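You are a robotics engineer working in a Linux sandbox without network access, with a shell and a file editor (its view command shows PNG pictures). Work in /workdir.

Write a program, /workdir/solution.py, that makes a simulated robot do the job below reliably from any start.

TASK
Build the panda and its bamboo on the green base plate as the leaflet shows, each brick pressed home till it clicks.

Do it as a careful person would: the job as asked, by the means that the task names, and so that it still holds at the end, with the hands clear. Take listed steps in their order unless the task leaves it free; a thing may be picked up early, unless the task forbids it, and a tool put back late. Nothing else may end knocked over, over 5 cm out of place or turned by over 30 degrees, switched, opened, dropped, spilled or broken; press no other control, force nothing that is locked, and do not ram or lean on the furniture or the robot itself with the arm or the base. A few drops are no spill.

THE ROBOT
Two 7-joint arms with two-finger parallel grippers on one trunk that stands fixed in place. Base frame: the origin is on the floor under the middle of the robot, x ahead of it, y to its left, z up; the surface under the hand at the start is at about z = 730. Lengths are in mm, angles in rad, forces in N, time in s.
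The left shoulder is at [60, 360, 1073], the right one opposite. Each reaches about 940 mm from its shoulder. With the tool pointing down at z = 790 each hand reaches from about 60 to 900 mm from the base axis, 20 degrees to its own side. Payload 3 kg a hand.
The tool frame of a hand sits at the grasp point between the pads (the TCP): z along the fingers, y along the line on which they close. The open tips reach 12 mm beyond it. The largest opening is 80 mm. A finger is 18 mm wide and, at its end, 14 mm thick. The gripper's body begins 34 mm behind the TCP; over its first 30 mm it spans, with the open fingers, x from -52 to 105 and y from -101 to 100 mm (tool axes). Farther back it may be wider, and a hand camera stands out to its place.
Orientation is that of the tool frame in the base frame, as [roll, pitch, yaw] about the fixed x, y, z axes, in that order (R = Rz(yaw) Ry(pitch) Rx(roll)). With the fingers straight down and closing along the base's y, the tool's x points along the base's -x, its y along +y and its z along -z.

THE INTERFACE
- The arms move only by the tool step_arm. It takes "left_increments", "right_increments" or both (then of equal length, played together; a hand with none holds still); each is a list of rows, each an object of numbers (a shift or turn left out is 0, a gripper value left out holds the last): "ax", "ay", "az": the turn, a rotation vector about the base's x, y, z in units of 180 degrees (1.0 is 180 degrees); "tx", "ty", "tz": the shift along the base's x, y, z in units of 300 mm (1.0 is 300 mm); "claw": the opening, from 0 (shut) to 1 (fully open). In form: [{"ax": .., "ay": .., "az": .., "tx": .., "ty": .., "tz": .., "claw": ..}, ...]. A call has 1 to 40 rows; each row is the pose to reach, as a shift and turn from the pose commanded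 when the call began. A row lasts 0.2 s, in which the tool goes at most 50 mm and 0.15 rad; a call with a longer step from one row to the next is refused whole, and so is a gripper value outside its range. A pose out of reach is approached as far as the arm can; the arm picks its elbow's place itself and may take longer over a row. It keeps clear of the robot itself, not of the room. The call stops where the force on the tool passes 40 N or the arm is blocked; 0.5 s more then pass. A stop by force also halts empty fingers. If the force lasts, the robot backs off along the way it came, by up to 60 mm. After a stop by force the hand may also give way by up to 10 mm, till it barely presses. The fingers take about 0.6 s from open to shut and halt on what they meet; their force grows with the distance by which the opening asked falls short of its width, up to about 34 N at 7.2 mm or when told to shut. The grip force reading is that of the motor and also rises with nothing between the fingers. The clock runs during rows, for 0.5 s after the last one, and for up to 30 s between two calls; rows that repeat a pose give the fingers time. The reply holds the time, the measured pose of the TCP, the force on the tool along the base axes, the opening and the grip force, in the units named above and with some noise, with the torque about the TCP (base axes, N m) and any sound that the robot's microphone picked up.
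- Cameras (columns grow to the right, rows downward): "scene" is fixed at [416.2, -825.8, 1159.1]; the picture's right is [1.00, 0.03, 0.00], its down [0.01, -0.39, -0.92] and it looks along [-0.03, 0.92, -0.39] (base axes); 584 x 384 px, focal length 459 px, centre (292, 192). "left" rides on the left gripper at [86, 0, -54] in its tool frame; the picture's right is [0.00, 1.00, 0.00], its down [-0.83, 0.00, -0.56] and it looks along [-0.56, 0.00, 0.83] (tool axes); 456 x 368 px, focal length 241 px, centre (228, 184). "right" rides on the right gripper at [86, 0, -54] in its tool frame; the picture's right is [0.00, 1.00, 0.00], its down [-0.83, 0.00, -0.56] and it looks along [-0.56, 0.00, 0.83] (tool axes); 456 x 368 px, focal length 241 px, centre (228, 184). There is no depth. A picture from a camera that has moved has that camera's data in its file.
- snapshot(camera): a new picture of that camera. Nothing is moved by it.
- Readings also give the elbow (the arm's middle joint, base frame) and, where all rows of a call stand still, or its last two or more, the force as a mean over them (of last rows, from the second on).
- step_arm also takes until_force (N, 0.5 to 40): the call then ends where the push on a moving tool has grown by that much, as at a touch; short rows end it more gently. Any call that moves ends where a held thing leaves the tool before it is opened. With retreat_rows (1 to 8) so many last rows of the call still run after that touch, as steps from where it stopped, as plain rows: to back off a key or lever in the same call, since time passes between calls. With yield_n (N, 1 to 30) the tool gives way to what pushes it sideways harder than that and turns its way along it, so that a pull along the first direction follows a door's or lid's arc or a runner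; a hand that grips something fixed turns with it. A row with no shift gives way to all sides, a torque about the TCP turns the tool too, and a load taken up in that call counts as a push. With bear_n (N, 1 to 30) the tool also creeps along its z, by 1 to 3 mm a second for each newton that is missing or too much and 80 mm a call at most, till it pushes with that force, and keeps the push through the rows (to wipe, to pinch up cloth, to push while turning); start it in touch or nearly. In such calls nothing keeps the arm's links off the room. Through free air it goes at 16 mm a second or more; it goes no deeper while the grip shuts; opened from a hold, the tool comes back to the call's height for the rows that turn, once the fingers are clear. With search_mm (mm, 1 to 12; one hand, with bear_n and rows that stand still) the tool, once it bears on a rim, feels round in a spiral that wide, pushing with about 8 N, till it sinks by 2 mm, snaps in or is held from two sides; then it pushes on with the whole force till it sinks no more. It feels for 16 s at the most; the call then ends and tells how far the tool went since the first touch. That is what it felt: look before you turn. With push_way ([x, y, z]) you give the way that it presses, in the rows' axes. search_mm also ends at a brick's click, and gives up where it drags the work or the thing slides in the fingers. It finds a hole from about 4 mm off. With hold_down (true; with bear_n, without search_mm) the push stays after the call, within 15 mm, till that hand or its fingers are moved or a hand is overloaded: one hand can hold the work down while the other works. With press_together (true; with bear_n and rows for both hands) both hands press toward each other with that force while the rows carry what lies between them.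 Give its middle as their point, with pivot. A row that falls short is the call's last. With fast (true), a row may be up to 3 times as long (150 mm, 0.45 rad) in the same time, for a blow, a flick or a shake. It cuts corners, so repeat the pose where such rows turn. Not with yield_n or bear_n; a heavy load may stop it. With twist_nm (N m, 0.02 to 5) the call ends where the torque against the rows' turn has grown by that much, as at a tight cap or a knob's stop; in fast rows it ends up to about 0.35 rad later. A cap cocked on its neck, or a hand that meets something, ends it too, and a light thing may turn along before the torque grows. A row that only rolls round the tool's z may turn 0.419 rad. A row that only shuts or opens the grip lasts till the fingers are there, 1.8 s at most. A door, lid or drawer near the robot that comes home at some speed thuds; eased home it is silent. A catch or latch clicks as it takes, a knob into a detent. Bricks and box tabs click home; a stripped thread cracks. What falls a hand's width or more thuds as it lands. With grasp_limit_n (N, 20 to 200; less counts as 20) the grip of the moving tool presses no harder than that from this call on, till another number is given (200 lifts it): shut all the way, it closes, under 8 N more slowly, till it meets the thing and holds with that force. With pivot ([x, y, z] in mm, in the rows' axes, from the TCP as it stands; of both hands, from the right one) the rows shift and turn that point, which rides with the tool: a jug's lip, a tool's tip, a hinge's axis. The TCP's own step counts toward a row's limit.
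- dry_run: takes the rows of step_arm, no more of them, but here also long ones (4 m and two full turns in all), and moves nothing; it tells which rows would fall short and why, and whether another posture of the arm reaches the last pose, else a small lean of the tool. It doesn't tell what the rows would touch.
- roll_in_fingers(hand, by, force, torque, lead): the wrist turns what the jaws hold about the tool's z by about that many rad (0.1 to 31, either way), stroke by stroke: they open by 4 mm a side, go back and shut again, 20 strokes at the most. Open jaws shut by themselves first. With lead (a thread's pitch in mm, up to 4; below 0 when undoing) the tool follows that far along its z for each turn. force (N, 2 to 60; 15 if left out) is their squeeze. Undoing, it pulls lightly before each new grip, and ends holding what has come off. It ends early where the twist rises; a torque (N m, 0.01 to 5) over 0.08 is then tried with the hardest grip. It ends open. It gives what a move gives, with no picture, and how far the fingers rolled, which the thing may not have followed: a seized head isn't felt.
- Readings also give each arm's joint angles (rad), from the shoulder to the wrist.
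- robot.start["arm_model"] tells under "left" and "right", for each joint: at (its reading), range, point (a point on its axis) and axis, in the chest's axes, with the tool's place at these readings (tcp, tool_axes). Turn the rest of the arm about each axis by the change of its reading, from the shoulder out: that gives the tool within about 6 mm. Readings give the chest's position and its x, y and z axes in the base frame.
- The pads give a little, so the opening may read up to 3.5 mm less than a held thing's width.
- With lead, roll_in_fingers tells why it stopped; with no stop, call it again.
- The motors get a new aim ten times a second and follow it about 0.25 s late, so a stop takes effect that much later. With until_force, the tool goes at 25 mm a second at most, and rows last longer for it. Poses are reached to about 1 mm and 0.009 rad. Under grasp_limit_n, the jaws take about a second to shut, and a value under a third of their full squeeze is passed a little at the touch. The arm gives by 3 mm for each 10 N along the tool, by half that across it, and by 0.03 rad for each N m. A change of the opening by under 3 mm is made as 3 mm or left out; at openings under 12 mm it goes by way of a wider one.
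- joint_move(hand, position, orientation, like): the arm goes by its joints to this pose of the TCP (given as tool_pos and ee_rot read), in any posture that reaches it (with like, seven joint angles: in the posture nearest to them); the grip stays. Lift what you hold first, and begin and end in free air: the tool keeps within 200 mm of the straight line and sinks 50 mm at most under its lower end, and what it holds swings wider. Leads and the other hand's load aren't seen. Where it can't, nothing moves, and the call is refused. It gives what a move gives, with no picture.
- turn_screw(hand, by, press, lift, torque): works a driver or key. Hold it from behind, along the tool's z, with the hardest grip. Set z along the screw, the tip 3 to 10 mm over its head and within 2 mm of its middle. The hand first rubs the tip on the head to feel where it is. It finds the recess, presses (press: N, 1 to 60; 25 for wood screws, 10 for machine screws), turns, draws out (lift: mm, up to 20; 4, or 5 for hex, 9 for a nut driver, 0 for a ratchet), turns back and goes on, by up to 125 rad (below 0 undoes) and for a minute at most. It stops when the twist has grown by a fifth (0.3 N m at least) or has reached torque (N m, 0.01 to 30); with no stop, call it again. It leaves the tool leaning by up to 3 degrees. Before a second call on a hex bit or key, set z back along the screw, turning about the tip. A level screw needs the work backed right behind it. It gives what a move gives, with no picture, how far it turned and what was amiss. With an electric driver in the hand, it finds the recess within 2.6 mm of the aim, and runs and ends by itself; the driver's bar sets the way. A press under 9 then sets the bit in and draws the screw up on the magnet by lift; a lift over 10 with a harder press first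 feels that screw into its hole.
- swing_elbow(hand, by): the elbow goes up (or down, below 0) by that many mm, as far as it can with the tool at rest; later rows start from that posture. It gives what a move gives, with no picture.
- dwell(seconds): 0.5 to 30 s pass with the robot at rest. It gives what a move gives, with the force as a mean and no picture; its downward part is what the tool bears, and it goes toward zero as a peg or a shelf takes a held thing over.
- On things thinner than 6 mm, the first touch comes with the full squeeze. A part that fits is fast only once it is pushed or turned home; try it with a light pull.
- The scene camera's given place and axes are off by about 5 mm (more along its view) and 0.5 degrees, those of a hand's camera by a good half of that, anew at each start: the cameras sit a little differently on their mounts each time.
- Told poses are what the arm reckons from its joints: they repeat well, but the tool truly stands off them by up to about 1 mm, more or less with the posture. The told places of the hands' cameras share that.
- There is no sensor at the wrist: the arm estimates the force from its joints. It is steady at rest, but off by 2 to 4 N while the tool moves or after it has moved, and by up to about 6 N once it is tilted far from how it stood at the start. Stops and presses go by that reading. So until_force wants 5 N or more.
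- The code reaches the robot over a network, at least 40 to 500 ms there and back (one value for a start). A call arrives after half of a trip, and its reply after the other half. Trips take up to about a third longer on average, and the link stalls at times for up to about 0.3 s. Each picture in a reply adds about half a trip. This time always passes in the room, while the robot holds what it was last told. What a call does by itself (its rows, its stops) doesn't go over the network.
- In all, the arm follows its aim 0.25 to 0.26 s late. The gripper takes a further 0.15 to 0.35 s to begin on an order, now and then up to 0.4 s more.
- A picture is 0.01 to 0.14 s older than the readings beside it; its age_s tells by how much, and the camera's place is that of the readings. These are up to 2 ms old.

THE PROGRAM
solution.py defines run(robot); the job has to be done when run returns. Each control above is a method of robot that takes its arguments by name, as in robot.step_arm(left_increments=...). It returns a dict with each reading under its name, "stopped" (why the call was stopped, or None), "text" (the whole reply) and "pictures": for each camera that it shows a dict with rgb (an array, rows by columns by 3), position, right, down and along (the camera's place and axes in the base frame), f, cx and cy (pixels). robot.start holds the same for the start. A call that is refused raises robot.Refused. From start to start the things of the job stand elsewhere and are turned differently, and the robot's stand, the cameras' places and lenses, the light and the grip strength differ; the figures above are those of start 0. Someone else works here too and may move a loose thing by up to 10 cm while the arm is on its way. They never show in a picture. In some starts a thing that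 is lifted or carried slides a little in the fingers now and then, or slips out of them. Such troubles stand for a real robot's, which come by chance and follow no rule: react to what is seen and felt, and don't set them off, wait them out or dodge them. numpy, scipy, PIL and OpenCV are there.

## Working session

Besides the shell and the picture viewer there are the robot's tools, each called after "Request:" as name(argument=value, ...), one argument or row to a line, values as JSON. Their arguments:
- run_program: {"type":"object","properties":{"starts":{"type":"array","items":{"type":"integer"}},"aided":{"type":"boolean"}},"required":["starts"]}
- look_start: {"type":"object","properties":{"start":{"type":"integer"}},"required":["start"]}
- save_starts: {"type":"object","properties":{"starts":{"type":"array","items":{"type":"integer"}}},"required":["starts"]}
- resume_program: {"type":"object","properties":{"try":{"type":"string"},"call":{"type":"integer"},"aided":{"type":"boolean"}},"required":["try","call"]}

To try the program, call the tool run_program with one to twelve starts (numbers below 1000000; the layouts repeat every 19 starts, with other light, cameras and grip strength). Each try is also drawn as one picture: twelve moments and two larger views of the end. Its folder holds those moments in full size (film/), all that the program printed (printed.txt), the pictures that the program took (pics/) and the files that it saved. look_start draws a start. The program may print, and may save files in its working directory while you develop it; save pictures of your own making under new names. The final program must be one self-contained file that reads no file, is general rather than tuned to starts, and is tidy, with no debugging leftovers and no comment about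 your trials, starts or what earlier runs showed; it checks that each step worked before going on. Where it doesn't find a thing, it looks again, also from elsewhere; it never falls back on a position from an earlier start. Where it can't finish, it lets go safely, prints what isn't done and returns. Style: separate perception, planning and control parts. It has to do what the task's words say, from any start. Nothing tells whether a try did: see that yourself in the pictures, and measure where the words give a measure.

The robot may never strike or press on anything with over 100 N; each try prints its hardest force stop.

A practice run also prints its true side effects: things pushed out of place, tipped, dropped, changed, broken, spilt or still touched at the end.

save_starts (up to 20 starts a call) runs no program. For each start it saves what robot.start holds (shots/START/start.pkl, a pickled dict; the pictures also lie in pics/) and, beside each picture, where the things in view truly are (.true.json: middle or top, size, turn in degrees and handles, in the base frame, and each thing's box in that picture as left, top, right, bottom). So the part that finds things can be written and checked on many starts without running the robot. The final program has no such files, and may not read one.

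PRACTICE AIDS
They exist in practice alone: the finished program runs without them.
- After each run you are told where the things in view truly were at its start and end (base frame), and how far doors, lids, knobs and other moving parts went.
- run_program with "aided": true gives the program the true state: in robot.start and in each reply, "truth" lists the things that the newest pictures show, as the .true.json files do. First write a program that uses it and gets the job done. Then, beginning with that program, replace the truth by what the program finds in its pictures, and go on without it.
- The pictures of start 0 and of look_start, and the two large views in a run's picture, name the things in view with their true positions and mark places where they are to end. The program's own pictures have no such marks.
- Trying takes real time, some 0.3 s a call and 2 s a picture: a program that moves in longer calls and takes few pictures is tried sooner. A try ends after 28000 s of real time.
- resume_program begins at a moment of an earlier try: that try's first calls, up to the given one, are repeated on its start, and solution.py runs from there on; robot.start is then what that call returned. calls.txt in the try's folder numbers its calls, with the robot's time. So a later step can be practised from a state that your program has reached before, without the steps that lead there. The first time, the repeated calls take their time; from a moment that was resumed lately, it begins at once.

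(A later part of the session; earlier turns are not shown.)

Request:
run_program(
  starts=[204,205,206,207,208,209,210,211,212,213,214,215],
)

```text
start 204: the program ran to its end; ended at 1713 s after 823 calls; force stops 0; side effects: none; picture: runs/044_start204/film.png
truly, at the start (base frame, mm): green base plate middle [600.0, -48.0, 741.0], turned -80.0 degrees; white two-by-two brick middle [622.0, 428.0, 746.0], turned 111.0 degrees; black two-by-four brick middle [485.0, 157.0, 748.0], turned 123.0 degrees; black two-by-four brick middle [740.0, 134.0, 748.0], turned 33.0 degrees; white two-by-two building plate middle [607.0, 166.0, 741.0], turned -36.0 degrees; white two-by-two building plate middle [629.0, 273.0, 741.0], turned 152.0 degrees; white two-by-four brick middle [763.0, 274.0, 748.0], turned 66.0 degrees; black two-by-six brick middle [747.0, -87.0, 748.0], turned 125.0 degrees; white two-by-six brick middle [484.0, -363.0, 748.0], turned 101.0 degrees; white two-by-two brick middle [592.0, -401.0, 748.0], turned 109.0 degrees; black one-by-two brick middle [483.0, 269.0, 748.0], turned -173.0 degrees; black one-by-two brick middle [449.0, -121.0, 748.0], turned -30.0 degrees; white one-by-two brick middle [562.0, 110.0, 748.0], turned 2.0 degrees; white one-by-two brick middle [472.0, 472.0, 742.0], turned 99.0 degrees; white two-by-six brick middle [720.0, -354.0, 748.0], turned 114.0 degrees; black two-by-two brick middle [753.0, 28.0, 748.0], turned 167.0 degrees
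truly, at the end (base frame, mm): green base plate middle [505.0, -60.0, 741.0], turned -80.0 degrees; black two-by-four brick middle [517.0, -123.0, 754.0], turned 10.0 degrees; white two-by-two building plate middle [532.0, -120.0, 767.0], turned 10.0 degrees; white two-by-two building plate middle [521.0, -57.0, 767.0], turned -170.0 degrees; black two-by-six brick middle [495.0, -95.0, 792.0], turned 100.0 degrees; white two-by-six brick middle [495.0, -95.0, 850.0], turned 100.0 degrees; white two-by-six brick middle [495.0, -95.0, 812.0], turned 100.0 degrees; black two-by-two brick middle [501.0, -126.0, 869.0], turned -170.0 degrees; black two-by-two brick middle [489.0, -63.0, 869.0], turned -170.0 degrees; green two-by-two brick middle [509.0, 6.0, 754.0], turned 100.0 degrees; yellow two-by-two brick middle [509.0, 6.0, 773.0], turned -80.0 degrees; green two-by-two brick middle [509.0, 6.0, 793.0], turned 10.0 degrees; yellow sock middle [655.0, 544.0, 755.0], its own corners (two of the hem, then the upper outer ends) [[676.0, 573.0, 737.0], [647.0, 496.0, 738.0], [661.0, 497.0, 746.0], [599.0, 519.0, 752.0]], the middle of its top edge [652.0, 571.0, 762.0], 31% lying open; yellow sock middle [661.0, 622.0, 753.0], its own corners (two of the hem, then the upper outer ends) [[730.0, 625.0, 740.0], [637.0, 651.0, 756.0], [643.0, 615.0, 736.0], [638.0, 574.0, 738.0]], the middle of its top edge [694.0, 612.0, 767.0], 32% lying open; blue sock tray middle [660.0, 575.0, 750.0], turned 90.0 degrees
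Setback: INJECTED drop beside the panda G.
Setback: INJECTED drop beside the panda G.

start 205: the program crashed; ended at 1877 s after 976 calls; force stops 0; side effects: panda on the floor; picture: runs/044_start205/film.png
truly, at the start (base frame, mm): green base plate middle [417.0, 97.0, 741.0], turned -116.0 degrees; white two-by-two brick middle [354.0, 363.0, 748.0], turned -106.0 degrees; black two-by-four brick middle [503.0, -99.0, 748.0], turned 101.0 degrees; black two-by-four brick middle [617.0, -167.0, 748.0], turned -27.0 degrees; white two-by-two building plate middle [690.0, 44.0, 741.0], turned 10.0 degrees; white two-by-two building plate middle [481.0, 406.0, 741.0], turned -88.0 degrees; white two-by-four brick middle [683.0, 293.0, 748.0], turned -130.0 degrees; black two-by-six brick middle [397.0, -95.0, 748.0], turned -161.0 degrees; white two-by-six brick middle [371.0, -273.0, 748.0], turned 101.0 degrees; white two-by-two brick middle [555.0, -270.0, 748.0], turned 127.0 degrees; black one-by-two brick middle [444.0, 347.0, 748.0], turned 103.0 degrees; black one-by-two brick middle [642.0, 228.0, 748.0], turned -174.0 degrees; white one-by-two brick middle [679.0, -151.0, 748.0], turned -78.0 degrees; white two-by-six brick middle [631.0, -359.0, 748.0], turned 78.0 degrees; black two-by-two brick middle [563.0, 76.0, 748.0], turned 105.0 degrees; black two-by-two brick middle [546.0, 297.0, 748.0], turned 85.0 degrees
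truly, at the end (base frame, mm): green base plate middle [403.0, 189.0, 741.0], turned -116.0 degrees; black two-by-four brick middle [375.0, 131.0, 754.0], turned -26.0 degrees; black two-by-four brick middle [403.0, 189.0, 754.0], turned -26.0 degrees; white two-by-two building plate middle [390.0, 124.0, 767.0], turned -26.0 degrees; white two-by-two building plate middle [418.0, 182.0, 767.0], turned 154.0 degrees; white two-by-four brick middle [375.0, 167.0, 773.0], turned -116.0 degrees; black two-by-six brick middle [375.0, 167.0, 793.0], turned -116.0 degrees; white two-by-six brick middle [331.0, 55.0, 12.0], turned -166.0 degrees; white two-by-two brick middle [375.0, 167.0, 831.0], turned 154.0 degrees; black two-by-two brick middle [563.0, 76.0, 748.0], turned 105.0 degrees; black two-by-two brick middle [546.0, 296.0, 748.0], turned 85.0 degrees; green two-by-two brick middle [672.0, -99.0, 748.0], turned -10.0 degrees; green two-by-two brick middle [407.0, -389.0, 748.0], turned -71.0 degrees; blue work mat middle [512.0, -19.0, 733.0], turned -91.0 degrees
Setback: INJECTED drop beside the panda B.
Setback: a white 2x6 brick isn't to be found.
Setback: INJECTED drop beside the panda G.
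Setback: a white 2x6 brick isn't to be found.
Setback: a white 2x6 brick isn't to be found.
Setback: a white 2x6 brick isn't to be found.
Setback: a white 2x6 brick isn't to be found.
Setback: a white 2x6 brick isn't to be found.
Setback: a white 2x6 brick isn't to be found.
Setback: a white 2x6 brick isn't to be found.
seat takes too long

start 206: the program ran to its end; ended at 1880 s after 902 calls; force stops 0; side effects: none; picture: runs/044_start206/film.png
truly, at the start (base frame, mm): green base plate middle [505.0, 87.0, 741.0], turned 91.0 degrees; white two-by-two brick middle [572.0, 517.0, 748.0], turned -6.0 degrees; black two-by-four brick middle [514.0, 232.0, 748.0], turned 79.0 degrees; black two-by-four brick middle [375.0, 74.0, 748.0], turned 152.0 degrees; white two-by-two building plate middle [679.0, 133.0, 741.0], turned -179.0 degrees; white two-by-two building plate middle [476.0, 408.0, 741.0], turned -6.0 degrees; white two-by-four brick middle [675.0, 503.0, 748.0], turned -93.0 degrees; black two-by-six brick middle [607.0, 121.0, 748.0], turned 72.0 degrees; white two-by-six brick middle [385.0, -255.0, 748.0], turned -167.0 degrees; white two-by-two brick middle [556.0, -223.0, 748.0], turned 163.0 degrees; black one-by-two brick middle [407.0, 504.0, 748.0], turned 25.0 degrees; black one-by-two brick middle [663.0, 257.0, 748.0], turned -166.0 degrees; white one-by-two brick middle [324.0, 10.0, 746.0], turned 42.0 degrees; white one-by-two brick middle [524.0, 381.0, 748.0], turned 34.0 degrees; white two-by-six brick middle [644.0, -227.0, 748.0], turned 122.0 degrees; black two-by-two brick middle [587.0, -102.0, 748.0], turned -163.0 degrees
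truly, at the end (base frame, mm): green base plate middle [406.0, 125.0, 741.0], turned 92.0 degrees; black two-by-four brick middle [406.0, 125.0, 754.0], turned 2.0 degrees; black two-by-four brick middle [408.0, 61.0, 754.0], turned -178.0 degrees; white two-by-two building plate middle [424.0, 62.0, 767.0], turned -178.0 degrees; white two-by-two building plate middle [422.0, 126.0, 767.0], turned 2.0 degrees; white two-by-six brick middle [391.0, 93.0, 850.0], turned -88.0 degrees; black two-by-two brick middle [390.0, 125.0, 869.0], turned -178.0 degrees; black two-by-two brick middle [392.0, 61.0, 869.0], turned -88.0 degrees; green two-by-two brick middle [420.0, 190.0, 754.0], turned 92.0 degrees; yellow two-by-two brick middle [420.0, 190.0, 773.0], turned -88.0 degrees; green two-by-two brick middle [420.0, 189.0, 793.0], turned -88.0 degrees; yellow sock middle [555.0, 644.0, 755.0], its own corners (two of the hem, then the upper outer ends) [[576.0, 673.0, 737.0], [547.0, 596.0, 738.0], [561.0, 597.0, 746.0], [499.0, 619.0, 752.0]], the middle of its top edge [552.0, 671.0, 762.0], 31% lying open; blue sock tray middle [560.0, 675.0, 750.0], turned 90.0 degrees; yellow sock middle [561.0, 722.0, 753.0], its own corners (two of the hem, then the upper outer ends) [[630.0, 725.0, 740.0], [537.0, 751.0, 756.0], [543.0, 715.0, 736.0], [538.0, 674.0, 738.0]], the middle of its top edge [594.0, 712.0, 767.0], 32% lying open
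Setback: INJECTED drop beside the panda G.
Setback: a finger met something on its way down.
Setback: a finger met something on its way down.
Setback: a finger met something on its way down.
Setback: INJECTED drop beside the panda G.

start 207: the program ran to its end; ended at 1501 s after 832 calls; force stops 0; side effects: none; picture: runs/044_start207/film.png
truly, at the start (base frame, mm): green base plate middle [573.0, 140.0, 741.0], turned 43.0 degrees; white two-by-two brick middle [609.0, 544.0, 742.0], turned 71.0 degrees; black two-by-four brick middle [648.0, 324.0, 748.0], turned 13.0 degrees; black two-by-four brick middle [610.0, -90.0, 748.0], turned 25.0 degrees; white two-by-two building plate middle [402.0, 291.0, 741.0], turned 104.0 degrees; white two-by-two building plate middle [445.0, 559.0, 735.0], turned -56.0 degrees; white two-by-four brick middle [739.0, 416.0, 748.0], turned -151.0 degrees; black two-by-six brick middle [514.0, -131.0, 748.0], turned -95.0 degrees; white two-by-six brick middle [430.0, -194.0, 748.0], turned 149.0 degrees; white two-by-two brick middle [467.0, -282.0, 748.0], turned -36.0 degrees; black one-by-two brick middle [499.0, 470.0, 748.0], turned -117.0 degrees; black one-by-two brick middle [703.0, 141.0, 748.0], turned -25.0 degrees; white one-by-two brick middle [666.0, 18.0, 748.0], turned -113.0 degrees; white one-by-two brick middle [481.0, 352.0, 748.0], turned 28.0 degrees; white two-by-six brick middle [648.0, -275.0, 748.0], turned 80.0 degrees; black two-by-two brick middle [437.0, -22.0, 748.0], turned -146.0 degrees
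truly, at the end (base frame, mm): green base plate middle [669.0, 142.0, 741.0], turned 63.0 degrees; black two-by-four brick middle [698.0, 199.0, 754.0], turned 153.0 degrees; black two-by-four brick middle [669.0, 142.0, 754.0], turned -27.0 degrees; white two-by-two building plate middle [684.0, 206.0, 767.0], turned 153.0 degrees; white two-by-two building plate middle [655.0, 149.0, 767.0], turned -116.0 degrees; white two-by-four brick middle [698.0, 163.0, 773.0], turned -117.0 degrees; black two-by-six brick middle [698.0, 163.0, 793.0], turned -117.0 degrees; white two-by-six brick middle [698.0, 163.0, 812.0], turned -117.0 degrees; white two-by-two brick middle [698.0, 163.0, 831.0], turned 63.0 degrees; black one-by-two brick middle [708.0, 185.0, 831.0], turned -27.0 degrees; black one-by-two brick middle [687.0, 142.0, 831.0], turned 153.0 degrees; white one-by-two brick middle [680.0, 128.0, 831.0], turned -27.0 degrees; white one-by-two brick middle [716.0, 199.0, 831.0], turned 153.0 degrees; white two-by-six brick middle [698.0, 163.0, 850.0], turned 63.0 degrees; black two-by-two brick middle [683.0, 135.0, 869.0], turned -117.0 degrees; black two-by-two brick middle [712.0, 192.0, 870.0], turned -117.0 degrees
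Setback: INJECTED drop beside the panda G.
Setback: the build came along with the brick.
Setback: INJECTED drop beside the panda G.

start 208: the program ran to its end; ended at 1693 s after 823 calls; force stops 0; side effects: none; picture: runs/044_start208/film.png
truly, at the start (base frame, mm): green base plate middle [397.0, 105.0, 741.0], turned 151.0 degrees; white two-by-two brick middle [299.0, 423.0, 748.0], turned 85.0 degrees; black two-by-four brick middle [537.0, 269.0, 748.0], turned 32.0 degrees; black two-by-four brick middle [447.0, -19.0, 748.0], turned 147.0 degrees; white two-by-two building plate middle [371.0, 324.0, 741.0], turned 69.0 degrees; white two-by-two building plate middle [436.0, 342.0, 741.0], turned -162.0 degrees; white two-by-four brick middle [638.0, 385.0, 748.0], turned -88.0 degrees; black two-by-six brick middle [554.0, 90.0, 748.0], turned -61.0 degrees; white two-by-six brick middle [528.0, -304.0, 748.0], turned -168.0 degrees; white two-by-two brick middle [319.0, -164.0, 748.0], turned -97.0 degrees; black one-by-two brick middle [527.0, 520.0, 748.0], turned -109.0 degrees; black one-by-two brick middle [415.0, 223.0, 748.0], turned -111.0 degrees; white one-by-two brick middle [449.0, -142.0, 748.0], turned 7.0 degrees; white one-by-two brick middle [463.0, 510.0, 748.0], turned 146.0 degrees; white two-by-six brick middle [628.0, -285.0, 748.0], turned -86.0 degrees; black two-by-two brick middle [293.0, -44.0, 748.0], turned 178.0 degrees
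truly, at the end (base frame, mm): green base plate middle [431.0, 180.0, 741.0], turned 152.0 degrees; white two-by-two brick middle [411.0, 209.0, 831.0], turned 62.0 degrees; black two-by-four brick middle [431.0, 180.0, 754.0], turned 62.0 degrees; white two-by-two building plate middle [367.0, 196.0, 767.0], turned 62.0 degrees; white two-by-two building plate middle [424.0, 166.0, 767.0], turned -118.0 degrees; black one-by-two brick middle [432.0, 198.0, 831.0], turned 62.0 degrees; black one-by-two brick middle [390.0, 220.0, 831.0], turned -118.0 degrees; white one-by-two brick middle [446.0, 190.0, 831.0], turned -118.0 degrees; white two-by-six brick middle [411.0, 209.0, 850.0], turned 152.0 degrees; black two-by-two brick middle [383.0, 224.0, 870.0], turned 152.0 degrees; black two-by-two brick middle [439.0, 194.0, 869.0], turned -28.0 degrees; green two-by-two brick middle [480.0, 136.0, 754.0], turned 152.0 degrees; yellow two-by-two brick middle [480.0, 136.0, 773.0], turned 152.0 degrees; green two-by-two brick middle [480.0, 136.0, 793.0], turned 152.0 degrees; yellow sock middle [505.0, 644.0, 755.0], its own corners (two of the hem, then the upper outer ends) [[526.0, 672.0, 737.0], [497.0, 596.0, 738.0], [511.0, 597.0, 746.0], [449.0, 619.0, 752.0]], the middle of its top edge [502.0, 671.0, 762.0], 31% lying open; blue sock tray middle [510.0, 675.0, 750.0], turned 90.0 degrees
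Setback: the brick slipped out of the fingers.
Setback: INJECTED drop beside the panda G.
Setback: INJECTED drop beside the panda G.

start 209: the program ran to its end; ended at 1325 s after 687 calls; force stops 0; side effects: none; picture: runs/044_start209/film.png
truly, at the start (base frame, mm): green base plate middle [515.0, 54.0, 741.0], turned 80.0 degrees; white two-by-two brick middle [341.0, 533.0, 742.0], turned 34.0 degrees; black two-by-four brick middle [335.0, 52.0, 748.0], turned -112.0 degrees; black two-by-four brick middle [626.0, -9.0, 748.0], turned 160.0 degrees; white two-by-two building plate middle [651.0, 280.0, 739.0], turned 8.0 degrees; white two-by-two building plate middle [522.0, 477.0, 740.0], turned -57.0 degrees; white two-by-four brick middle [611.0, 463.0, 748.0], turned -60.0 degrees; black two-by-six brick middle [428.0, -160.0, 748.0], turned -89.0 degrees; white two-by-six brick middle [356.0, -230.0, 748.0], turned -91.0 degrees; white two-by-two brick middle [391.0, -334.0, 748.0], turned 122.0 degrees; black one-by-two brick middle [492.0, 410.0, 748.0], turned 35.0 degrees; black one-by-two brick middle [412.0, 199.0, 748.0], turned 119.0 degrees; white one-by-two brick middle [378.0, -141.0, 748.0], turned 130.0 degrees; white one-by-two brick middle [300.0, 387.0, 748.0], turned 78.0 degrees; white two-by-six brick middle [613.0, -287.0, 748.0], turned 73.0 degrees; black two-by-two brick middle [288.0, -137.0, 748.0], turned 76.0 degrees
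truly, at the end (base frame, mm): green base plate middle [422.0, 67.0, 741.0], turned 81.0 degrees; black two-by-four brick middle [422.0, 67.0, 754.0], turned 171.0 degrees; black two-by-four brick middle [413.0, 4.0, 754.0], turned 171.0 degrees; white two-by-two building plate middle [428.0, 1.0, 767.0], turned -9.0 degrees; white two-by-two building plate middle [438.0, 64.0, 767.0], turned 171.0 degrees; white two-by-four brick middle [402.0, 38.0, 773.0], turned -99.0 degrees; black two-by-six brick middle [402.0, 38.0, 793.0], turned -99.0 degrees; white two-by-six brick middle [402.0, 38.0, 812.0], turned -99.0 degrees; white two-by-six brick middle [401.0, 38.0, 850.0], turned 81.0 degrees; black two-by-two brick middle [397.0, 6.0, 869.0], turned 81.0 degrees; black two-by-two brick middle [406.0, 69.0, 869.0], turned -9.0 degrees; green two-by-two brick middle [448.0, 127.0, 754.0], turned 81.0 degrees; yellow two-by-two brick middle [448.0, 127.0, 773.0], turned 171.0 degrees; green two-by-two brick middle [448.0, 127.0, 793.0], turned -9.0 degrees; yellow sock middle [505.0, 594.0, 755.0], its own corners (two of the hem, then the upper outer ends) [[526.0, 622.0, 737.0], [497.0, 546.0, 738.0], [511.0, 547.0, 746.0], [449.0, 569.0, 752.0]], the middle of its top edge [502.0, 621.0, 762.0], 31% lying open; blue sock tray middle [510.0, 625.0, 750.0], turned 90.0 degrees
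Setback: INJECTED drop beside the panda G.
Setback: the fingers missed the brick.
Setback: the fingers missed the brick.
Setback: INJECTED drop beside the panda G.

start 210: the program ran to its end; ended at 2171 s after 1004 calls; force stops 2, the hardest at 40 N; side effects: none; picture: runs/044_start210/film.png
truly, at the start (base frame, mm): green base plate middle [483.0, 117.0, 741.0], turned -82.0 degrees; white two-by-two brick middle [560.0, 287.0, 748.0], turned -79.0 degrees; black two-by-four brick middle [651.0, 195.0, 748.0], turned 17.0 degrees; black two-by-four brick middle [404.0, -40.0, 748.0], turned 45.0 degrees; white two-by-two building plate middle [689.0, 73.0, 741.0], turned -130.0 degrees; white two-by-two building plate middle [351.0, 478.0, 740.0], turned 133.0 degrees; white two-by-four brick middle [660.0, 371.0, 748.0], turned -1.0 degrees; black two-by-six brick middle [556.0, -110.0, 748.0], turned 177.0 degrees; white two-by-six brick middle [481.0, -214.0, 748.0], turned 76.0 degrees; white two-by-two brick middle [509.0, -321.0, 748.0], turned -146.0 degrees; black one-by-two brick middle [355.0, 320.0, 748.0], turned 146.0 degrees; black one-by-two brick middle [390.0, 77.0, 748.0], turned 129.0 degrees; white one-by-two brick middle [339.0, -268.0, 748.0], turned 171.0 degrees; white one-by-two brick middle [380.0, 421.0, 748.0], turned -9.0 degrees; white two-by-six brick middle [648.0, -309.0, 748.0], turned -64.0 degrees; black two-by-two brick middle [610.0, 71.0, 748.0], turned 86.0 degrees
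truly, at the end (base frame, mm): green base plate middle [352.0, 4.0, 741.0], turned -41.0 degrees; black two-by-four brick middle [352.0, 4.0, 754.0], turned 49.0 degrees; black two-by-four brick middle [400.0, -38.0, 754.0], turned 49.0 degrees; white two-by-two building plate middle [411.0, -26.0, 767.0], turned -41.0 degrees; white two-by-two building plate middle [363.0, 16.0, 767.0], turned -131.0 degrees; white two-by-four brick middle [366.0, -29.0, 773.0], turned -41.0 degrees; black two-by-six brick middle [366.0, -29.0, 793.0], turned 139.0 degrees; white two-by-six brick middle [366.0, -29.0, 812.0], turned 139.0 degrees; white one-by-two brick middle [396.0, -55.0, 831.0], turned 49.0 degrees; white two-by-six brick middle [354.0, -18.0, 850.0], turned -41.0 degrees; black two-by-two brick middle [390.0, -50.0, 869.0], turned 49.0 degrees; black two-by-two brick middle [342.0, -8.0, 870.0], turned 139.0 degrees; green two-by-two brick middle [314.0, 58.0, 754.0], turned -41.0 degrees; yellow two-by-two brick middle [314.0, 58.0, 773.0], turned -131.0 degrees; green two-by-two brick middle [315.0, 59.0, 793.0], turned 49.0 degrees; yellow sock middle [555.0, 594.0, 755.0], its own corners (two of the hem, then the upper outer ends) [[576.0, 623.0, 737.0], [547.0, 546.0, 738.0], [561.0, 547.0, 746.0], [499.0, 569.0, 752.0]], the middle of its top edge [552.0, 621.0, 762.0], 31% lying open
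Setback: INJECTED drop beside the panda F.
Setback: the brick slipped out of the fingers.
Setback: INJECTED drop beside the panda F.
Setback: the build came along with the brick.
Setback: a finger met something on its way down.
Setback: a finger met something on its way down.
Setback: the left hand was stopped on its way.
Setback: the left hand was stopped on its way.
Setback: the brick didn't go onto its studs.
Setback: the brick didn't go onto its studs.
Setback: the brick didn't go onto its studs.
Setback: the brick didn't go onto its studs.

start 211: the program ran to its end; ended at 1376 s after 756 calls; force stops 0; side effects: none; picture: runs/044_start211/film.png
truly, at the start (base frame, mm): green base plate middle [526.0, 31.0, 741.0], turned -93.0 degrees; white two-by-two brick middle [600.0, 330.0, 748.0], turned -42.0 degrees; black two-by-four brick middle [397.0, 206.0, 748.0], turned 57.0 degrees; black two-by-four brick middle [672.0, 13.0, 748.0], turned -34.0 degrees; white two-by-two building plate middle [547.0, 198.0, 741.0], turned -107.0 degrees; white two-by-two building plate middle [420.0, 423.0, 741.0], turned -6.0 degrees; white two-by-four brick middle [661.0, 370.0, 748.0], turned 78.0 degrees; black two-by-six brick middle [418.0, -75.0, 748.0], turned 83.0 degrees; white two-by-six brick middle [456.0, -352.0, 748.0], turned 55.0 degrees; white two-by-two brick middle [545.0, -281.0, 748.0], turned 79.0 degrees; black one-by-two brick middle [461.0, 485.0, 742.0], turned -99.0 degrees; black one-by-two brick middle [651.0, 117.0, 748.0], turned 58.0 degrees; white one-by-two brick middle [581.0, -186.0, 748.0], turned 133.0 degrees; white one-by-two brick middle [478.0, 370.0, 748.0], turned 161.0 degrees; white two-by-six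 brick middle [677.0, -386.0, 748.0], turned -7.0 degrees; black two-by-two brick middle [749.0, 19.0, 746.0], turned -73.0 degrees
truly, at the end (base frame, mm): green base plate middle [472.0, 36.0, 741.0], turned -92.0 degrees; black two-by-four brick middle [472.0, 36.0, 754.0], turned -2.0 degrees; black two-by-four brick middle [470.0, -28.0, 754.0], turned -2.0 degrees; white two-by-two building plate middle [486.0, -28.0, 767.0], turned -92.0 degrees; white two-by-two building plate middle [488.0, 36.0, 767.0], turned 88.0 degrees; white two-by-four brick middle [455.0, 5.0, 773.0], turned 88.0 degrees; black two-by-six brick middle [455.0, 5.0, 792.0], turned 88.0 degrees; white two-by-six brick middle [455.0, 5.0, 812.0], turned 88.0 degrees; white one-by-two brick middle [453.0, -35.0, 831.0], turned 178.0 degrees; white two-by-six brick middle [455.0, 5.0, 850.0], turned 88.0 degrees; black two-by-two brick middle [456.0, 37.0, 869.0], turned 178.0 degrees; black two-by-two brick middle [453.0, -27.0, 869.0], turned 88.0 degrees; green two-by-two brick middle [491.0, 100.0, 754.0], turned -92.0 degrees; yellow two-by-two brick middle [490.0, 100.0, 773.0], turned -92.0 degrees; green two-by-two brick middle [490.0, 100.0, 793.0], turned 178.0 degrees; yellow sock middle [605.0, 544.0, 755.0], its own corners (two of the hem, then the upper outer ends) [[627.0, 572.0, 737.0], [598.0, 496.0, 738.0], [611.0, 497.0, 746.0], [549.0, 519.0, 752.0]], the middle of its top edge [602.0, 570.0, 762.0], 31% lying open
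Setback: INJECTED drop beside the panda G.
Setback: a finger met something on its way down.
Setback: a finger met something on its way down.
Setback: the build came along with the brick.
Setback: a finger met something on its way down.
Setback: a finger met something on its way down.
Setback: a finger met something on its way down.
Setback: a finger met something on its way down.
Setback: INJECTED drop beside the panda F.

start 212: the program crashed; ended at 1881 s after 681 calls; force stops 0; side effects: none; picture: runs/044_start212/film.png
truly, at the start (base frame, mm): green base plate middle [484.0, -49.0, 741.0], turned 157.0 degrees; white two-by-two brick middle [411.0, 344.0, 748.0], turned -122.0 degrees; black two-by-four brick middle [457.0, 182.0, 748.0], turned 73.0 degrees; black two-by-four brick middle [718.0, -171.0, 748.0], turned 10.0 degrees; white two-by-two building plate middle [691.0, 160.0, 741.0], turned -124.0 degrees; white two-by-two building plate middle [402.0, 419.0, 741.0], turned -40.0 degrees; white two-by-four brick middle [680.0, 395.0, 748.0], turned -40.0 degrees; black two-by-six brick middle [413.0, -173.0, 748.0], turned -174.0 degrees; white two-by-six brick middle [594.0, -395.0, 748.0], turned 106.0 degrees; white two-by-two brick middle [433.0, -369.0, 748.0], turned -88.0 degrees; black one-by-two brick middle [535.0, 315.0, 748.0], turned -98.0 degrees; black one-by-two brick middle [449.0, 65.0, 748.0], turned -90.0 degrees; white one-by-two brick middle [638.0, 56.0, 748.0], turned -107.0 degrees; white one-by-two brick middle [577.0, 310.0, 748.0], turned -124.0 degrees; white two-by-six brick middle [690.0, -383.0, 748.0], turned 117.0 degrees; black two-by-two brick middle [720.0, 26.0, 748.0], turned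 -57.0 degrees
truly, at the end (base frame, mm): green base plate middle [473.0, -45.0, 741.0], turned 155.0 degrees; white two-by-two brick middle [495.0, -73.0, 831.0], turned -115.0 degrees; black two-by-four brick middle [531.0, -72.0, 754.0], turned 65.0 degrees; black two-by-four brick middle [473.0, -44.0, 754.0], turned 65.0 degrees; white two-by-two building plate middle [538.0, -57.0, 767.0], turned 155.0 degrees; white two-by-two building plate middle [480.0, -30.0, 767.0], turned -115.0 degrees; white two-by-four brick middle [495.0, -73.0, 773.0], turned -25.0 degrees; black two-by-six brick middle [495.0, -73.0, 793.0], turned 155.0 degrees; white two-by-six brick middle [464.0, -101.0, 753.0], turned 154.0 degrees; white two-by-two brick middle [495.0, -73.0, 754.0], turned -115.0 degrees; black one-by-two brick middle [474.0, -62.0, 831.0], turned -116.0 degrees; black one-by-two brick middle [517.0, -83.0, 831.0], turned 65.0 degrees; white one-by-two brick middle [511.0, -39.0, 758.0], turned -115.0 degrees; white one-by-two brick middle [531.0, -90.0, 831.0], turned -116.0 degrees; white two-by-six brick middle [495.0, -73.0, 812.0], turned 155.0 degrees; black two-by-two brick middle [720.0, 26.0, 748.0], turned -57.0 degrees
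Setback: the brick slipped out of the fingers.
Setback: INJECTED drop beside the panda B.
Setback: INJECTED drop beside the panda G.
seat takes too long

start 213: the program ran to its end; ended at 1813 s after 943 calls; force stops 0; side effects: none; picture: runs/044_start213/film.png
truly, at the start (base frame, mm): green base plate middle [554.0, -77.0, 741.0], turned 103.0 degrees; white two-by-two brick middle [579.0, 445.0, 742.0], turned 88.0 degrees; black two-by-four brick middle [489.0, 117.0, 748.0], turned 7.0 degrees; black two-by-four brick middle [705.0, 43.0, 748.0], turned -41.0 degrees; white two-by-two building plate middle [617.0, 206.0, 741.0], turned -114.0 degrees; white two-by-two building plate middle [522.0, 301.0, 741.0], turned -168.0 degrees; white two-by-four brick middle [744.0, 380.0, 747.0], turned -96.0 degrees; black two-by-six brick middle [710.0, -153.0, 748.0], turned 92.0 degrees; white two-by-six brick middle [417.0, -260.0, 748.0], turned -19.0 degrees; white two-by-two brick middle [583.0, -389.0, 748.0], turned -132.0 degrees; black one-by-two brick middle [415.0, 397.0, 748.0], turned -45.0 degrees; black one-by-two brick middle [608.0, 128.0, 748.0], turned -55.0 degrees; white one-by-two brick middle [669.0, -56.0, 748.0], turned 46.0 degrees; white one-by-two brick middle [401.0, 291.0, 748.0], turned -2.0 degrees; white two-by-six brick middle [691.0, -341.0, 748.0], turned -14.0 degrees; black two-by-two brick middle [387.0, -60.0, 748.0], turned 114.0 degrees
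truly, at the end (base frame, mm): green base plate middle [464.0, -65.0, 741.0], turned 90.0 degrees; black two-by-four brick middle [464.0, -65.0, 754.0], turned 0.0 degrees; black two-by-four brick middle [464.0, -129.0, 754.0], turned 0.0 degrees; white two-by-two building plate middle [480.0, -129.0, 767.0], turned -90.0 degrees; white two-by-two building plate middle [480.0, -65.0, 767.0], turned 180.0 degrees; black two-by-six brick middle [448.0, -97.0, 793.0], turned 90.0 degrees; white two-by-six brick middle [448.0, -97.0, 812.0], turned -90.0 degrees; white one-by-two brick middle [448.0, -57.0, 831.0], turned -180.0 degrees; white two-by-six brick middle [448.0, -97.0, 850.0], turned 90.0 degrees; black two-by-two brick middle [448.0, -128.0, 870.0], turned 180.0 degrees; black two-by-two brick middle [448.0, -64.0, 869.0], turned 0.0 degrees; green two-by-two brick middle [480.0, -1.0, 754.0], turned 90.0 degrees; yellow two-by-two brick middle [480.0, -1.0, 773.0], turned 0.0 degrees; green two-by-two brick middle [480.0, -1.0, 793.0], turned 90.0 degrees; yellow sock middle [605.0, 544.0, 755.0], its own corners (two of the hem, then the upper outer ends) [[627.0, 572.0, 737.0], [598.0, 496.0, 738.0], [611.0, 497.0, 746.0], [549.0, 519.0, 752.0]], the middle of its top edge [602.0, 570.0, 762.0], 31% lying open; blue sock tray middle [610.0, 575.0, 750.0], turned 90.0 degrees
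Setback: the brick slipped out of the fingers.
Setback: INJECTED drop beside the panda G.
Setback: the build came along with the brick.
Setback: INJECTED drop beside the panda G.

start 214: the program crashed; ended at 1350 s after 566 calls; force stops 0; side effects: panda is still touched; picture: runs/044_start214/film.png
truly, at the start (base frame, mm): green base plate middle [432.0, 101.0, 741.0], turned 91.0 degrees; white two-by-two brick middle [370.0, 581.0, 742.0], turned 18.0 degrees; black two-by-four brick middle [570.0, 122.0, 748.0], turned 150.0 degrees; black two-by-four brick middle [520.0, 14.0, 748.0], turned 108.0 degrees; white two-by-two building plate middle [335.0, 276.0, 741.0], turned 148.0 degrees; white two-by-two building plate middle [398.0, 339.0, 741.0], turned 42.0 degrees; white two-by-four brick middle [652.0, 393.0, 746.0], turned -145.0 degrees; black two-by-six brick middle [439.0, -53.0, 748.0], turned 94.0 degrees; white two-by-six brick middle [520.0, -177.0, 748.0], turned 99.0 degrees; white two-by-two brick middle [296.0, -161.0, 748.0], turned 87.0 degrees; black one-by-two brick middle [330.0, 478.0, 748.0], turned -45.0 degrees; black one-by-two brick middle [316.0, 135.0, 748.0], turned 48.0 degrees; white one-by-two brick middle [630.0, -149.0, 748.0], turned 135.0 degrees; white one-by-two brick middle [432.0, 550.0, 742.0], turned 167.0 degrees; white two-by-six brick middle [575.0, -276.0, 748.0], turned 152.0 degrees; black two-by-two brick middle [461.0, -146.0, 748.0], turned 161.0 degrees
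truly, at the end (base frame, mm): green base plate middle [428.0, 108.0, 741.0], turned 90.0 degrees; white two-by-two brick middle [446.0, 94.0, 804.0], turned -95.0 degrees; black two-by-four brick middle [428.0, 108.0, 754.0], turned 180.0 degrees; black two-by-four brick middle [428.0, 44.0, 754.0], turned 180.0 degrees; white two-by-two building plate middle [444.0, 44.0, 767.0], turned 180.0 degrees; white two-by-two building plate middle [444.0, 108.0, 767.0], turned 0.0 degrees; white two-by-four brick middle [412.0, 76.0, 773.0], turned 90.0 degrees; black two-by-six brick middle [412.0, 76.0, 793.0], turned 90.0 degrees; white two-by-six brick middle [445.0, 61.0, 782.0], turned 90.0 degrees; white two-by-two brick middle [412.0, 76.0, 754.0], turned 90.0 degrees; black one-by-two brick middle [330.0, 478.0, 748.0], turned -45.0 degrees; black one-by-two brick middle [316.0, 135.0, 748.0], turned 48.0 degrees; white one-by-two brick middle [630.0, -149.0, 748.0], turned 135.0 degrees; white two-by-six brick middle [412.0, 76.0, 812.0], turned 90.0 degrees; black two-by-two brick middle [461.0, -146.0, 748.0], turned 161.0 degrees; black two-by-two brick middle [361.0, 410.0, 748.0], turned -157.0 degrees
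Setback: INJECTED drop beside the panda F.
Setback: INJECTED drop beside the panda F.
Setback: a finger met something on its way down.
Setback: a finger met something on its way down.
Setback: a finger met something on its way down.
Setback: a finger met something on its way down.
Setback: a finger met something on its way down.
Setback: a finger met something on its way down.
Setback: a finger met something on its way down.
Setback: a finger met something on its way down.
Setback: a finger met something on its way down.
too many setbacks

start 215: the program crashed; ended at 2120 s after 1072 calls; force stops 4, the hardest at 46 N; side effects: none; picture: runs/044_start215/film.png
truly, at the start (base frame, mm): green base plate middle [662.0, 30.0, 741.0], turned 179.0 degrees; white two-by-two brick middle [549.0, 480.0, 746.0], turned 20.0 degrees; black two-by-four brick middle [474.0, 181.0, 748.0], turned -79.0 degrees; black two-by-four brick middle [694.0, -87.0, 748.0], turned 75.0 degrees; white two-by-two building plate middle [650.0, 156.0, 741.0], turned 26.0 degrees; white two-by-two building plate middle [646.0, 295.0, 741.0], turned -6.0 degrees; white two-by-four brick middle [715.0, 453.0, 748.0], turned 9.0 degrees; black two-by-six brick middle [514.0, -188.0, 748.0], turned -145.0 degrees; white two-by-six brick middle [487.0, -292.0, 748.0], turned 81.0 degrees; white two-by-two brick middle [609.0, -331.0, 748.0], turned -23.0 degrees; black one-by-two brick middle [500.0, 404.0, 748.0], turned 110.0 degrees; black one-by-two brick middle [440.0, 479.0, 746.0], turned 121.0 degrees; white one-by-two brick middle [751.0, -235.0, 748.0], turned 155.0 degrees; white one-by-two brick middle [660.0, 361.0, 748.0], turned 147.0 degrees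; white two-by-six brick middle [759.0, -333.0, 748.0], turned 103.0 degrees; black two-by-two brick middle [794.0, 104.0, 747.0], turned -8.0 degrees
truly, at the end (base frame, mm): green base plate middle [666.0, -24.0, 741.0], turned -180.0 degrees; white two-by-two brick middle [698.0, -40.0, 831.0], turned 90.0 degrees; black two-by-four brick middle [666.0, -24.0, 754.0], turned -90.0 degrees; black two-by-four brick middle [730.0, -24.0, 754.0], turned 90.0 degrees; white two-by-two building plate middle [666.0, -8.0, 767.0], turned 0.0 degrees; white two-by-four brick middle [698.0, -40.0, 773.0], turned 0.0 degrees; black two-by-six brick middle [698.0, -40.0, 792.0], turned -180.0 degrees; white two-by-six brick middle [548.0, 192.0, 748.0], turned -138.0 degrees; white two-by-two brick middle [698.0, -40.0, 754.0], turned 0.0 degrees; black one-by-two brick middle [722.0, -40.0, 831.0], turned 90.0 degrees; black one-by-two brick middle [674.0, -40.0, 831.0], turned 90.0 degrees; white one-by-two brick middle [658.0, -40.0, 831.0], turned 90.0 degrees; white one-by-two brick middle [738.0, -40.0, 831.0], turned 90.0 degrees; white two-by-six brick middle [698.0, -40.0, 812.0], turned -180.0 degrees; black two-by-two brick middle [530.0, 86.0, 748.0], turned -6.0 degrees; black two-by-two brick middle [633.0, 478.0, 746.0], turned -10.0 degrees
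Setback: INJECTED drop beside the panda F.
Setback: INJECTED drop beside the panda F.
Setback: the left hand was stopped on its way.
Setback: a white 2x6 brick isn't to be found.
Setback: the left hand was stopped on its way.
Setback: the left hand was stopped on its way.
Setback: the left hand was stopped on its way.
seat takes too long
```

```bash
cd /workdir; ls; ls src; wc -l src/*.py; cat mk.sh; diff -r /tmp/src_040 src | head -300
```

```text
al.py
base.py
debug.py
dev.py
ed.py
ends.py
exp1.py
exp2.py
exp3.py
hs.py
lat.py
lat2.py
lean.py
lg
loc.py
loc2.py
mc.py
mk.sh
net
pics
res.py
runs
sheet.py
shots
solution.py
src
st
start0
t.py
t2.py
t3.py
unused.py
v
x_bear.py
x_fault.py
x_head.py
x_lean.py
x_press.py
x_pry.py
x_q.py
x_reach.py
x_res.py
x_retreat.py
x_stick.py
x_wedge.py
a_model.py
b_edges.py
c_colour.py
d_table.py
e_locate.py
h_path.py
i_grips.py
m_arm.py
n_scout.py
o_builder.py
   203 src/a_model.py
   308 src/b_edges.py
   151 src/c_colour.py
   122 src/d_table.py
   317 src/e_locate.py
   176 src/h_path.py
   386 src/i_grips.py
   175 src/m_arm.py
   229 src/n_scout.py
   452 src/o_builder.py
  2519 total
#!/bin/bash
# mk.sh [final]: builds solution.py from src
cd /workdir
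python3 - "$1" <<'PY'
import glob,sys
s='\n\n\n'.join(open(f).read().strip('\n') for f in sorted(glob.glob('src/[a-y]_*.py')))+'\n'
if sys.argv[1]!='final': s+=open('debug.py').read()
if sys.argv[1] not in ('','final'): s+=open(sys.argv[1]).read()
open('solution.py','w').write(s)
PY
mkdir -p /tmp/imp && cd /tmp/imp && python3 -c "import runpy; runpy.run_path('/workdir/solution.py')" && python3 -m pyflakes /workdir/solution.py 2>/dev/null | head
diff -r /tmp/src_040/i_grips.py src/i_grips.py
8a9
> BUILD_LIFT = 32.0           # takes the base plate over the loose bricks
14c15
< # or else is put down so that the direction up (in its own frame) points up. With no brick, the whole build is moved.
---
> # or else is put down so that the direction up (in its own frame) points up.
290,293c291,307
< def build_shifts(scene, brick, arms):
<     """Ways to take the build by the panda's middle and set it down farther from a brick that lies beside it, the best first."""
<     if not scene.seats or is_perched(scene, brick) or not comes_within(brick, scene.plate, half_size(BASE_PLATE) + BUILD_SHIFT):
<         return
---
> def tippings(scene, arm, pick):
>     """Paths on which a hand that has taken the build here tips it forward, well ahead of its place, and brings it back."""
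>     lifted, core, front = copy(scene), seat_block(LEAFLET[0]), pose((0, -half_size(BASE_PLATE)[1], 0))
>     lifted.seats = ()
>     room, grip = Room(lifted), inverse(scene.plate @ front) @ pick
>     for tilt, yaw in product((1.05, 0.8), (0, 0.8, -0.8, 1.6, -1.6)):
>         edge = scene.plate @ flat_pose(core.x, core.y, BUILD_LIFT, yaw) @ pose((-core.x, -core.y - 70, 0)) @ front
>         path = [edge @ pose(rotation=turn((share * tilt, 0, 0))) @ grip for share in (0, 0.5, 1)]
>         if scene.table.within_mat(edge[:3, 3]) > 50 and all(strain(arm, tool) < np.inf and room.admits(tool, 0, 0) for tool in path):
>             yield [raised(pick, BUILD_LIFT), *path, *path[-2::-1]]
> 
> 
> def build_paths(scene, place, arms):
>     """Ways to free a brick that is lodged at this place, on the build or against it: a hand and its path, the best first.
> 
>     The hand takes the build by the panda's middle, tips off what lies before the panda, and sets the build down farther away.
>     """
294a309,314
>     local = apply(inverse(scene.plate), place)[:2]
>     outside = np.abs(local) - half_size(BASE_PLATE)
>     if not scene.seats or outside.max() > BUILD_SHIFT + PITCH:
>         return
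>     is_on_plate = outside.max() < 0 and local[1] < core.y
>     away = scene.plate[:3, 1] if is_on_plate else -np.sign(local[outside.argmax()]) * scene.plate[:3, outside.argmax()]
299,301d318
<     place = apply(inverse(scene.plate), middle_of(brick.kind, brick.pose))[:2]
<     axis = (np.abs(place) - half_size(BASE_PLATE)).argmax()
<     away = -np.sign(place[axis]) * scene.plate[:3, axis]
305,309c322,328
<         if (not any(comes_within(other, trial.plate, half_size(BASE_PLATE) + 6) for other in scene.loose)
<                 and scene.table.within_mat(apply(trial.plate, loose_model(BASE_PLATE).corners())).min() > -10):
<             for arm, pick in sorted(product(arms, picks), key=lambda pair: strain(*pair)):
<                 if strain(arm, shift @ pick) < np.inf and room.headroom(apply(shift @ pick, HAND_BODY), 4) > 4:
<                     yield Move(arm, None, pick, width, width + 2 * PICK_GAP, shift @ pick)
---
>         if (any(comes_within(other, trial.plate, half_size(BASE_PLATE) + 6) for other in scene.loose)
>                 or scene.table.within_mat(apply(trial.plate, loose_model(BASE_PLATE).corners())).min() < -10):
>             continue
>         for arm, pick in sorted(product(arms, picks), key=lambda pair: strain(*pair)):
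>             if strain(arm, shift @ pick) < np.inf and room.headroom(apply(shift @ pick, HAND_BODY), 4) > 4:
>                 for path in tippings(scene, arm, pick) if is_on_plate else [[raised(pick, 4)]]:
>                     yield arm, [pick, *path, shift @ path[0], raised(shift @ pick, -3)]
diff -r /tmp/src_040/o_builder.py src/o_builder.py
27a28
>         self.fruitless = 0                  # moves in a row that haven't got a brick free
69d69
<         move = shut_in and self.first_in_reach(build_shifts(scene, shut_in, arms), 4)
71,72c71,72
<         self.mislaid, self.tried = (seat.kind, (shut_in.pose if shut_in else scene.plate)[:3, 3]), []
<         return move
---
>         self.mislaid, self.tried = (seat.kind, middle_of(seat.kind, shut_in.pose if shut_in else scene.plate)), []
>         return None
150,157c150,165
<     def shift_build(self, move):
<         arm = move.arm
<         self.go(arm, raised(move.pick, LOOK_HEIGHT), move.opening)
<         if not arm.feel_along([move.pick], 5, 7):
<             arm.set_fingers(0)
<             arm.feel_along([raised(move.pick, 4), raised(move.place, 4), raised(move.place, -3)], 4, 7)
<             self.scene.set_plate(arm.tool @ inverse(move.pick) @ self.scene.plate)
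<             arm.set_fingers(move.opening)
---
>     def move_build(self, place):
>         """Frees a brick that is lodged at this place, by moving the build. The fingers take that as deep as they get."""
>         ways = islice(build_paths(self.scene, place, self.arms), 12)
>         arm, path = next(((arm, path) for arm, path in ways if self.can_reach(arm, *path[::2])), (None, None))
>         if arm is None:
>             return
>         self.fruitless, pick, opening = 0, path[0], 2 * (PITCH + PICK_GAP)
>         self.go(arm, raised(pick, LOOK_HEIGHT), opening)
>         short = arm.tool[2, 3] - pick[2, 3] + 2 if arm.feel_along([pick], 5, 7) else 0
>         arm.play([raised(pick, short)])
>         arm.set_fingers(0)
>         if short < BRICK_HEIGHT + 4 and abs(arm.opening - 2 * PITCH) < 4:
>             for tool in path[1:]:
>                 arm.feel_along([tool @ pose(-short * UP)], 5, 7 if tool is path[-1] else 15)
>             self.scene.set_plate(arm.tool @ inverse(pick) @ self.scene.plate)
>         arm.set_fingers(opening)
347a356
>         self.fruitless += 1
352a362,363
>             if self.fruitless > 3:
>                 self.move_build(near)
355,357d365
<         if move and not move.brick:
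<             self.shift_build(move)
<             return
365,367c373
<         if is_in_place and self.is_engaged(arm, home):
<             self.press_home(arm, seat, home)
<         elif is_perched(self.scene, brick) and not is_in_place and self.takes_build_along(arm):
---
>         if is_perched(self.scene, brick) and not is_in_place and self.takes_build_along(arm):
369a376,378
>         self.fruitless = 0
>         if is_in_place and self.is_engaged(arm, home):
>             self.press_home(arm, seat, home)
```

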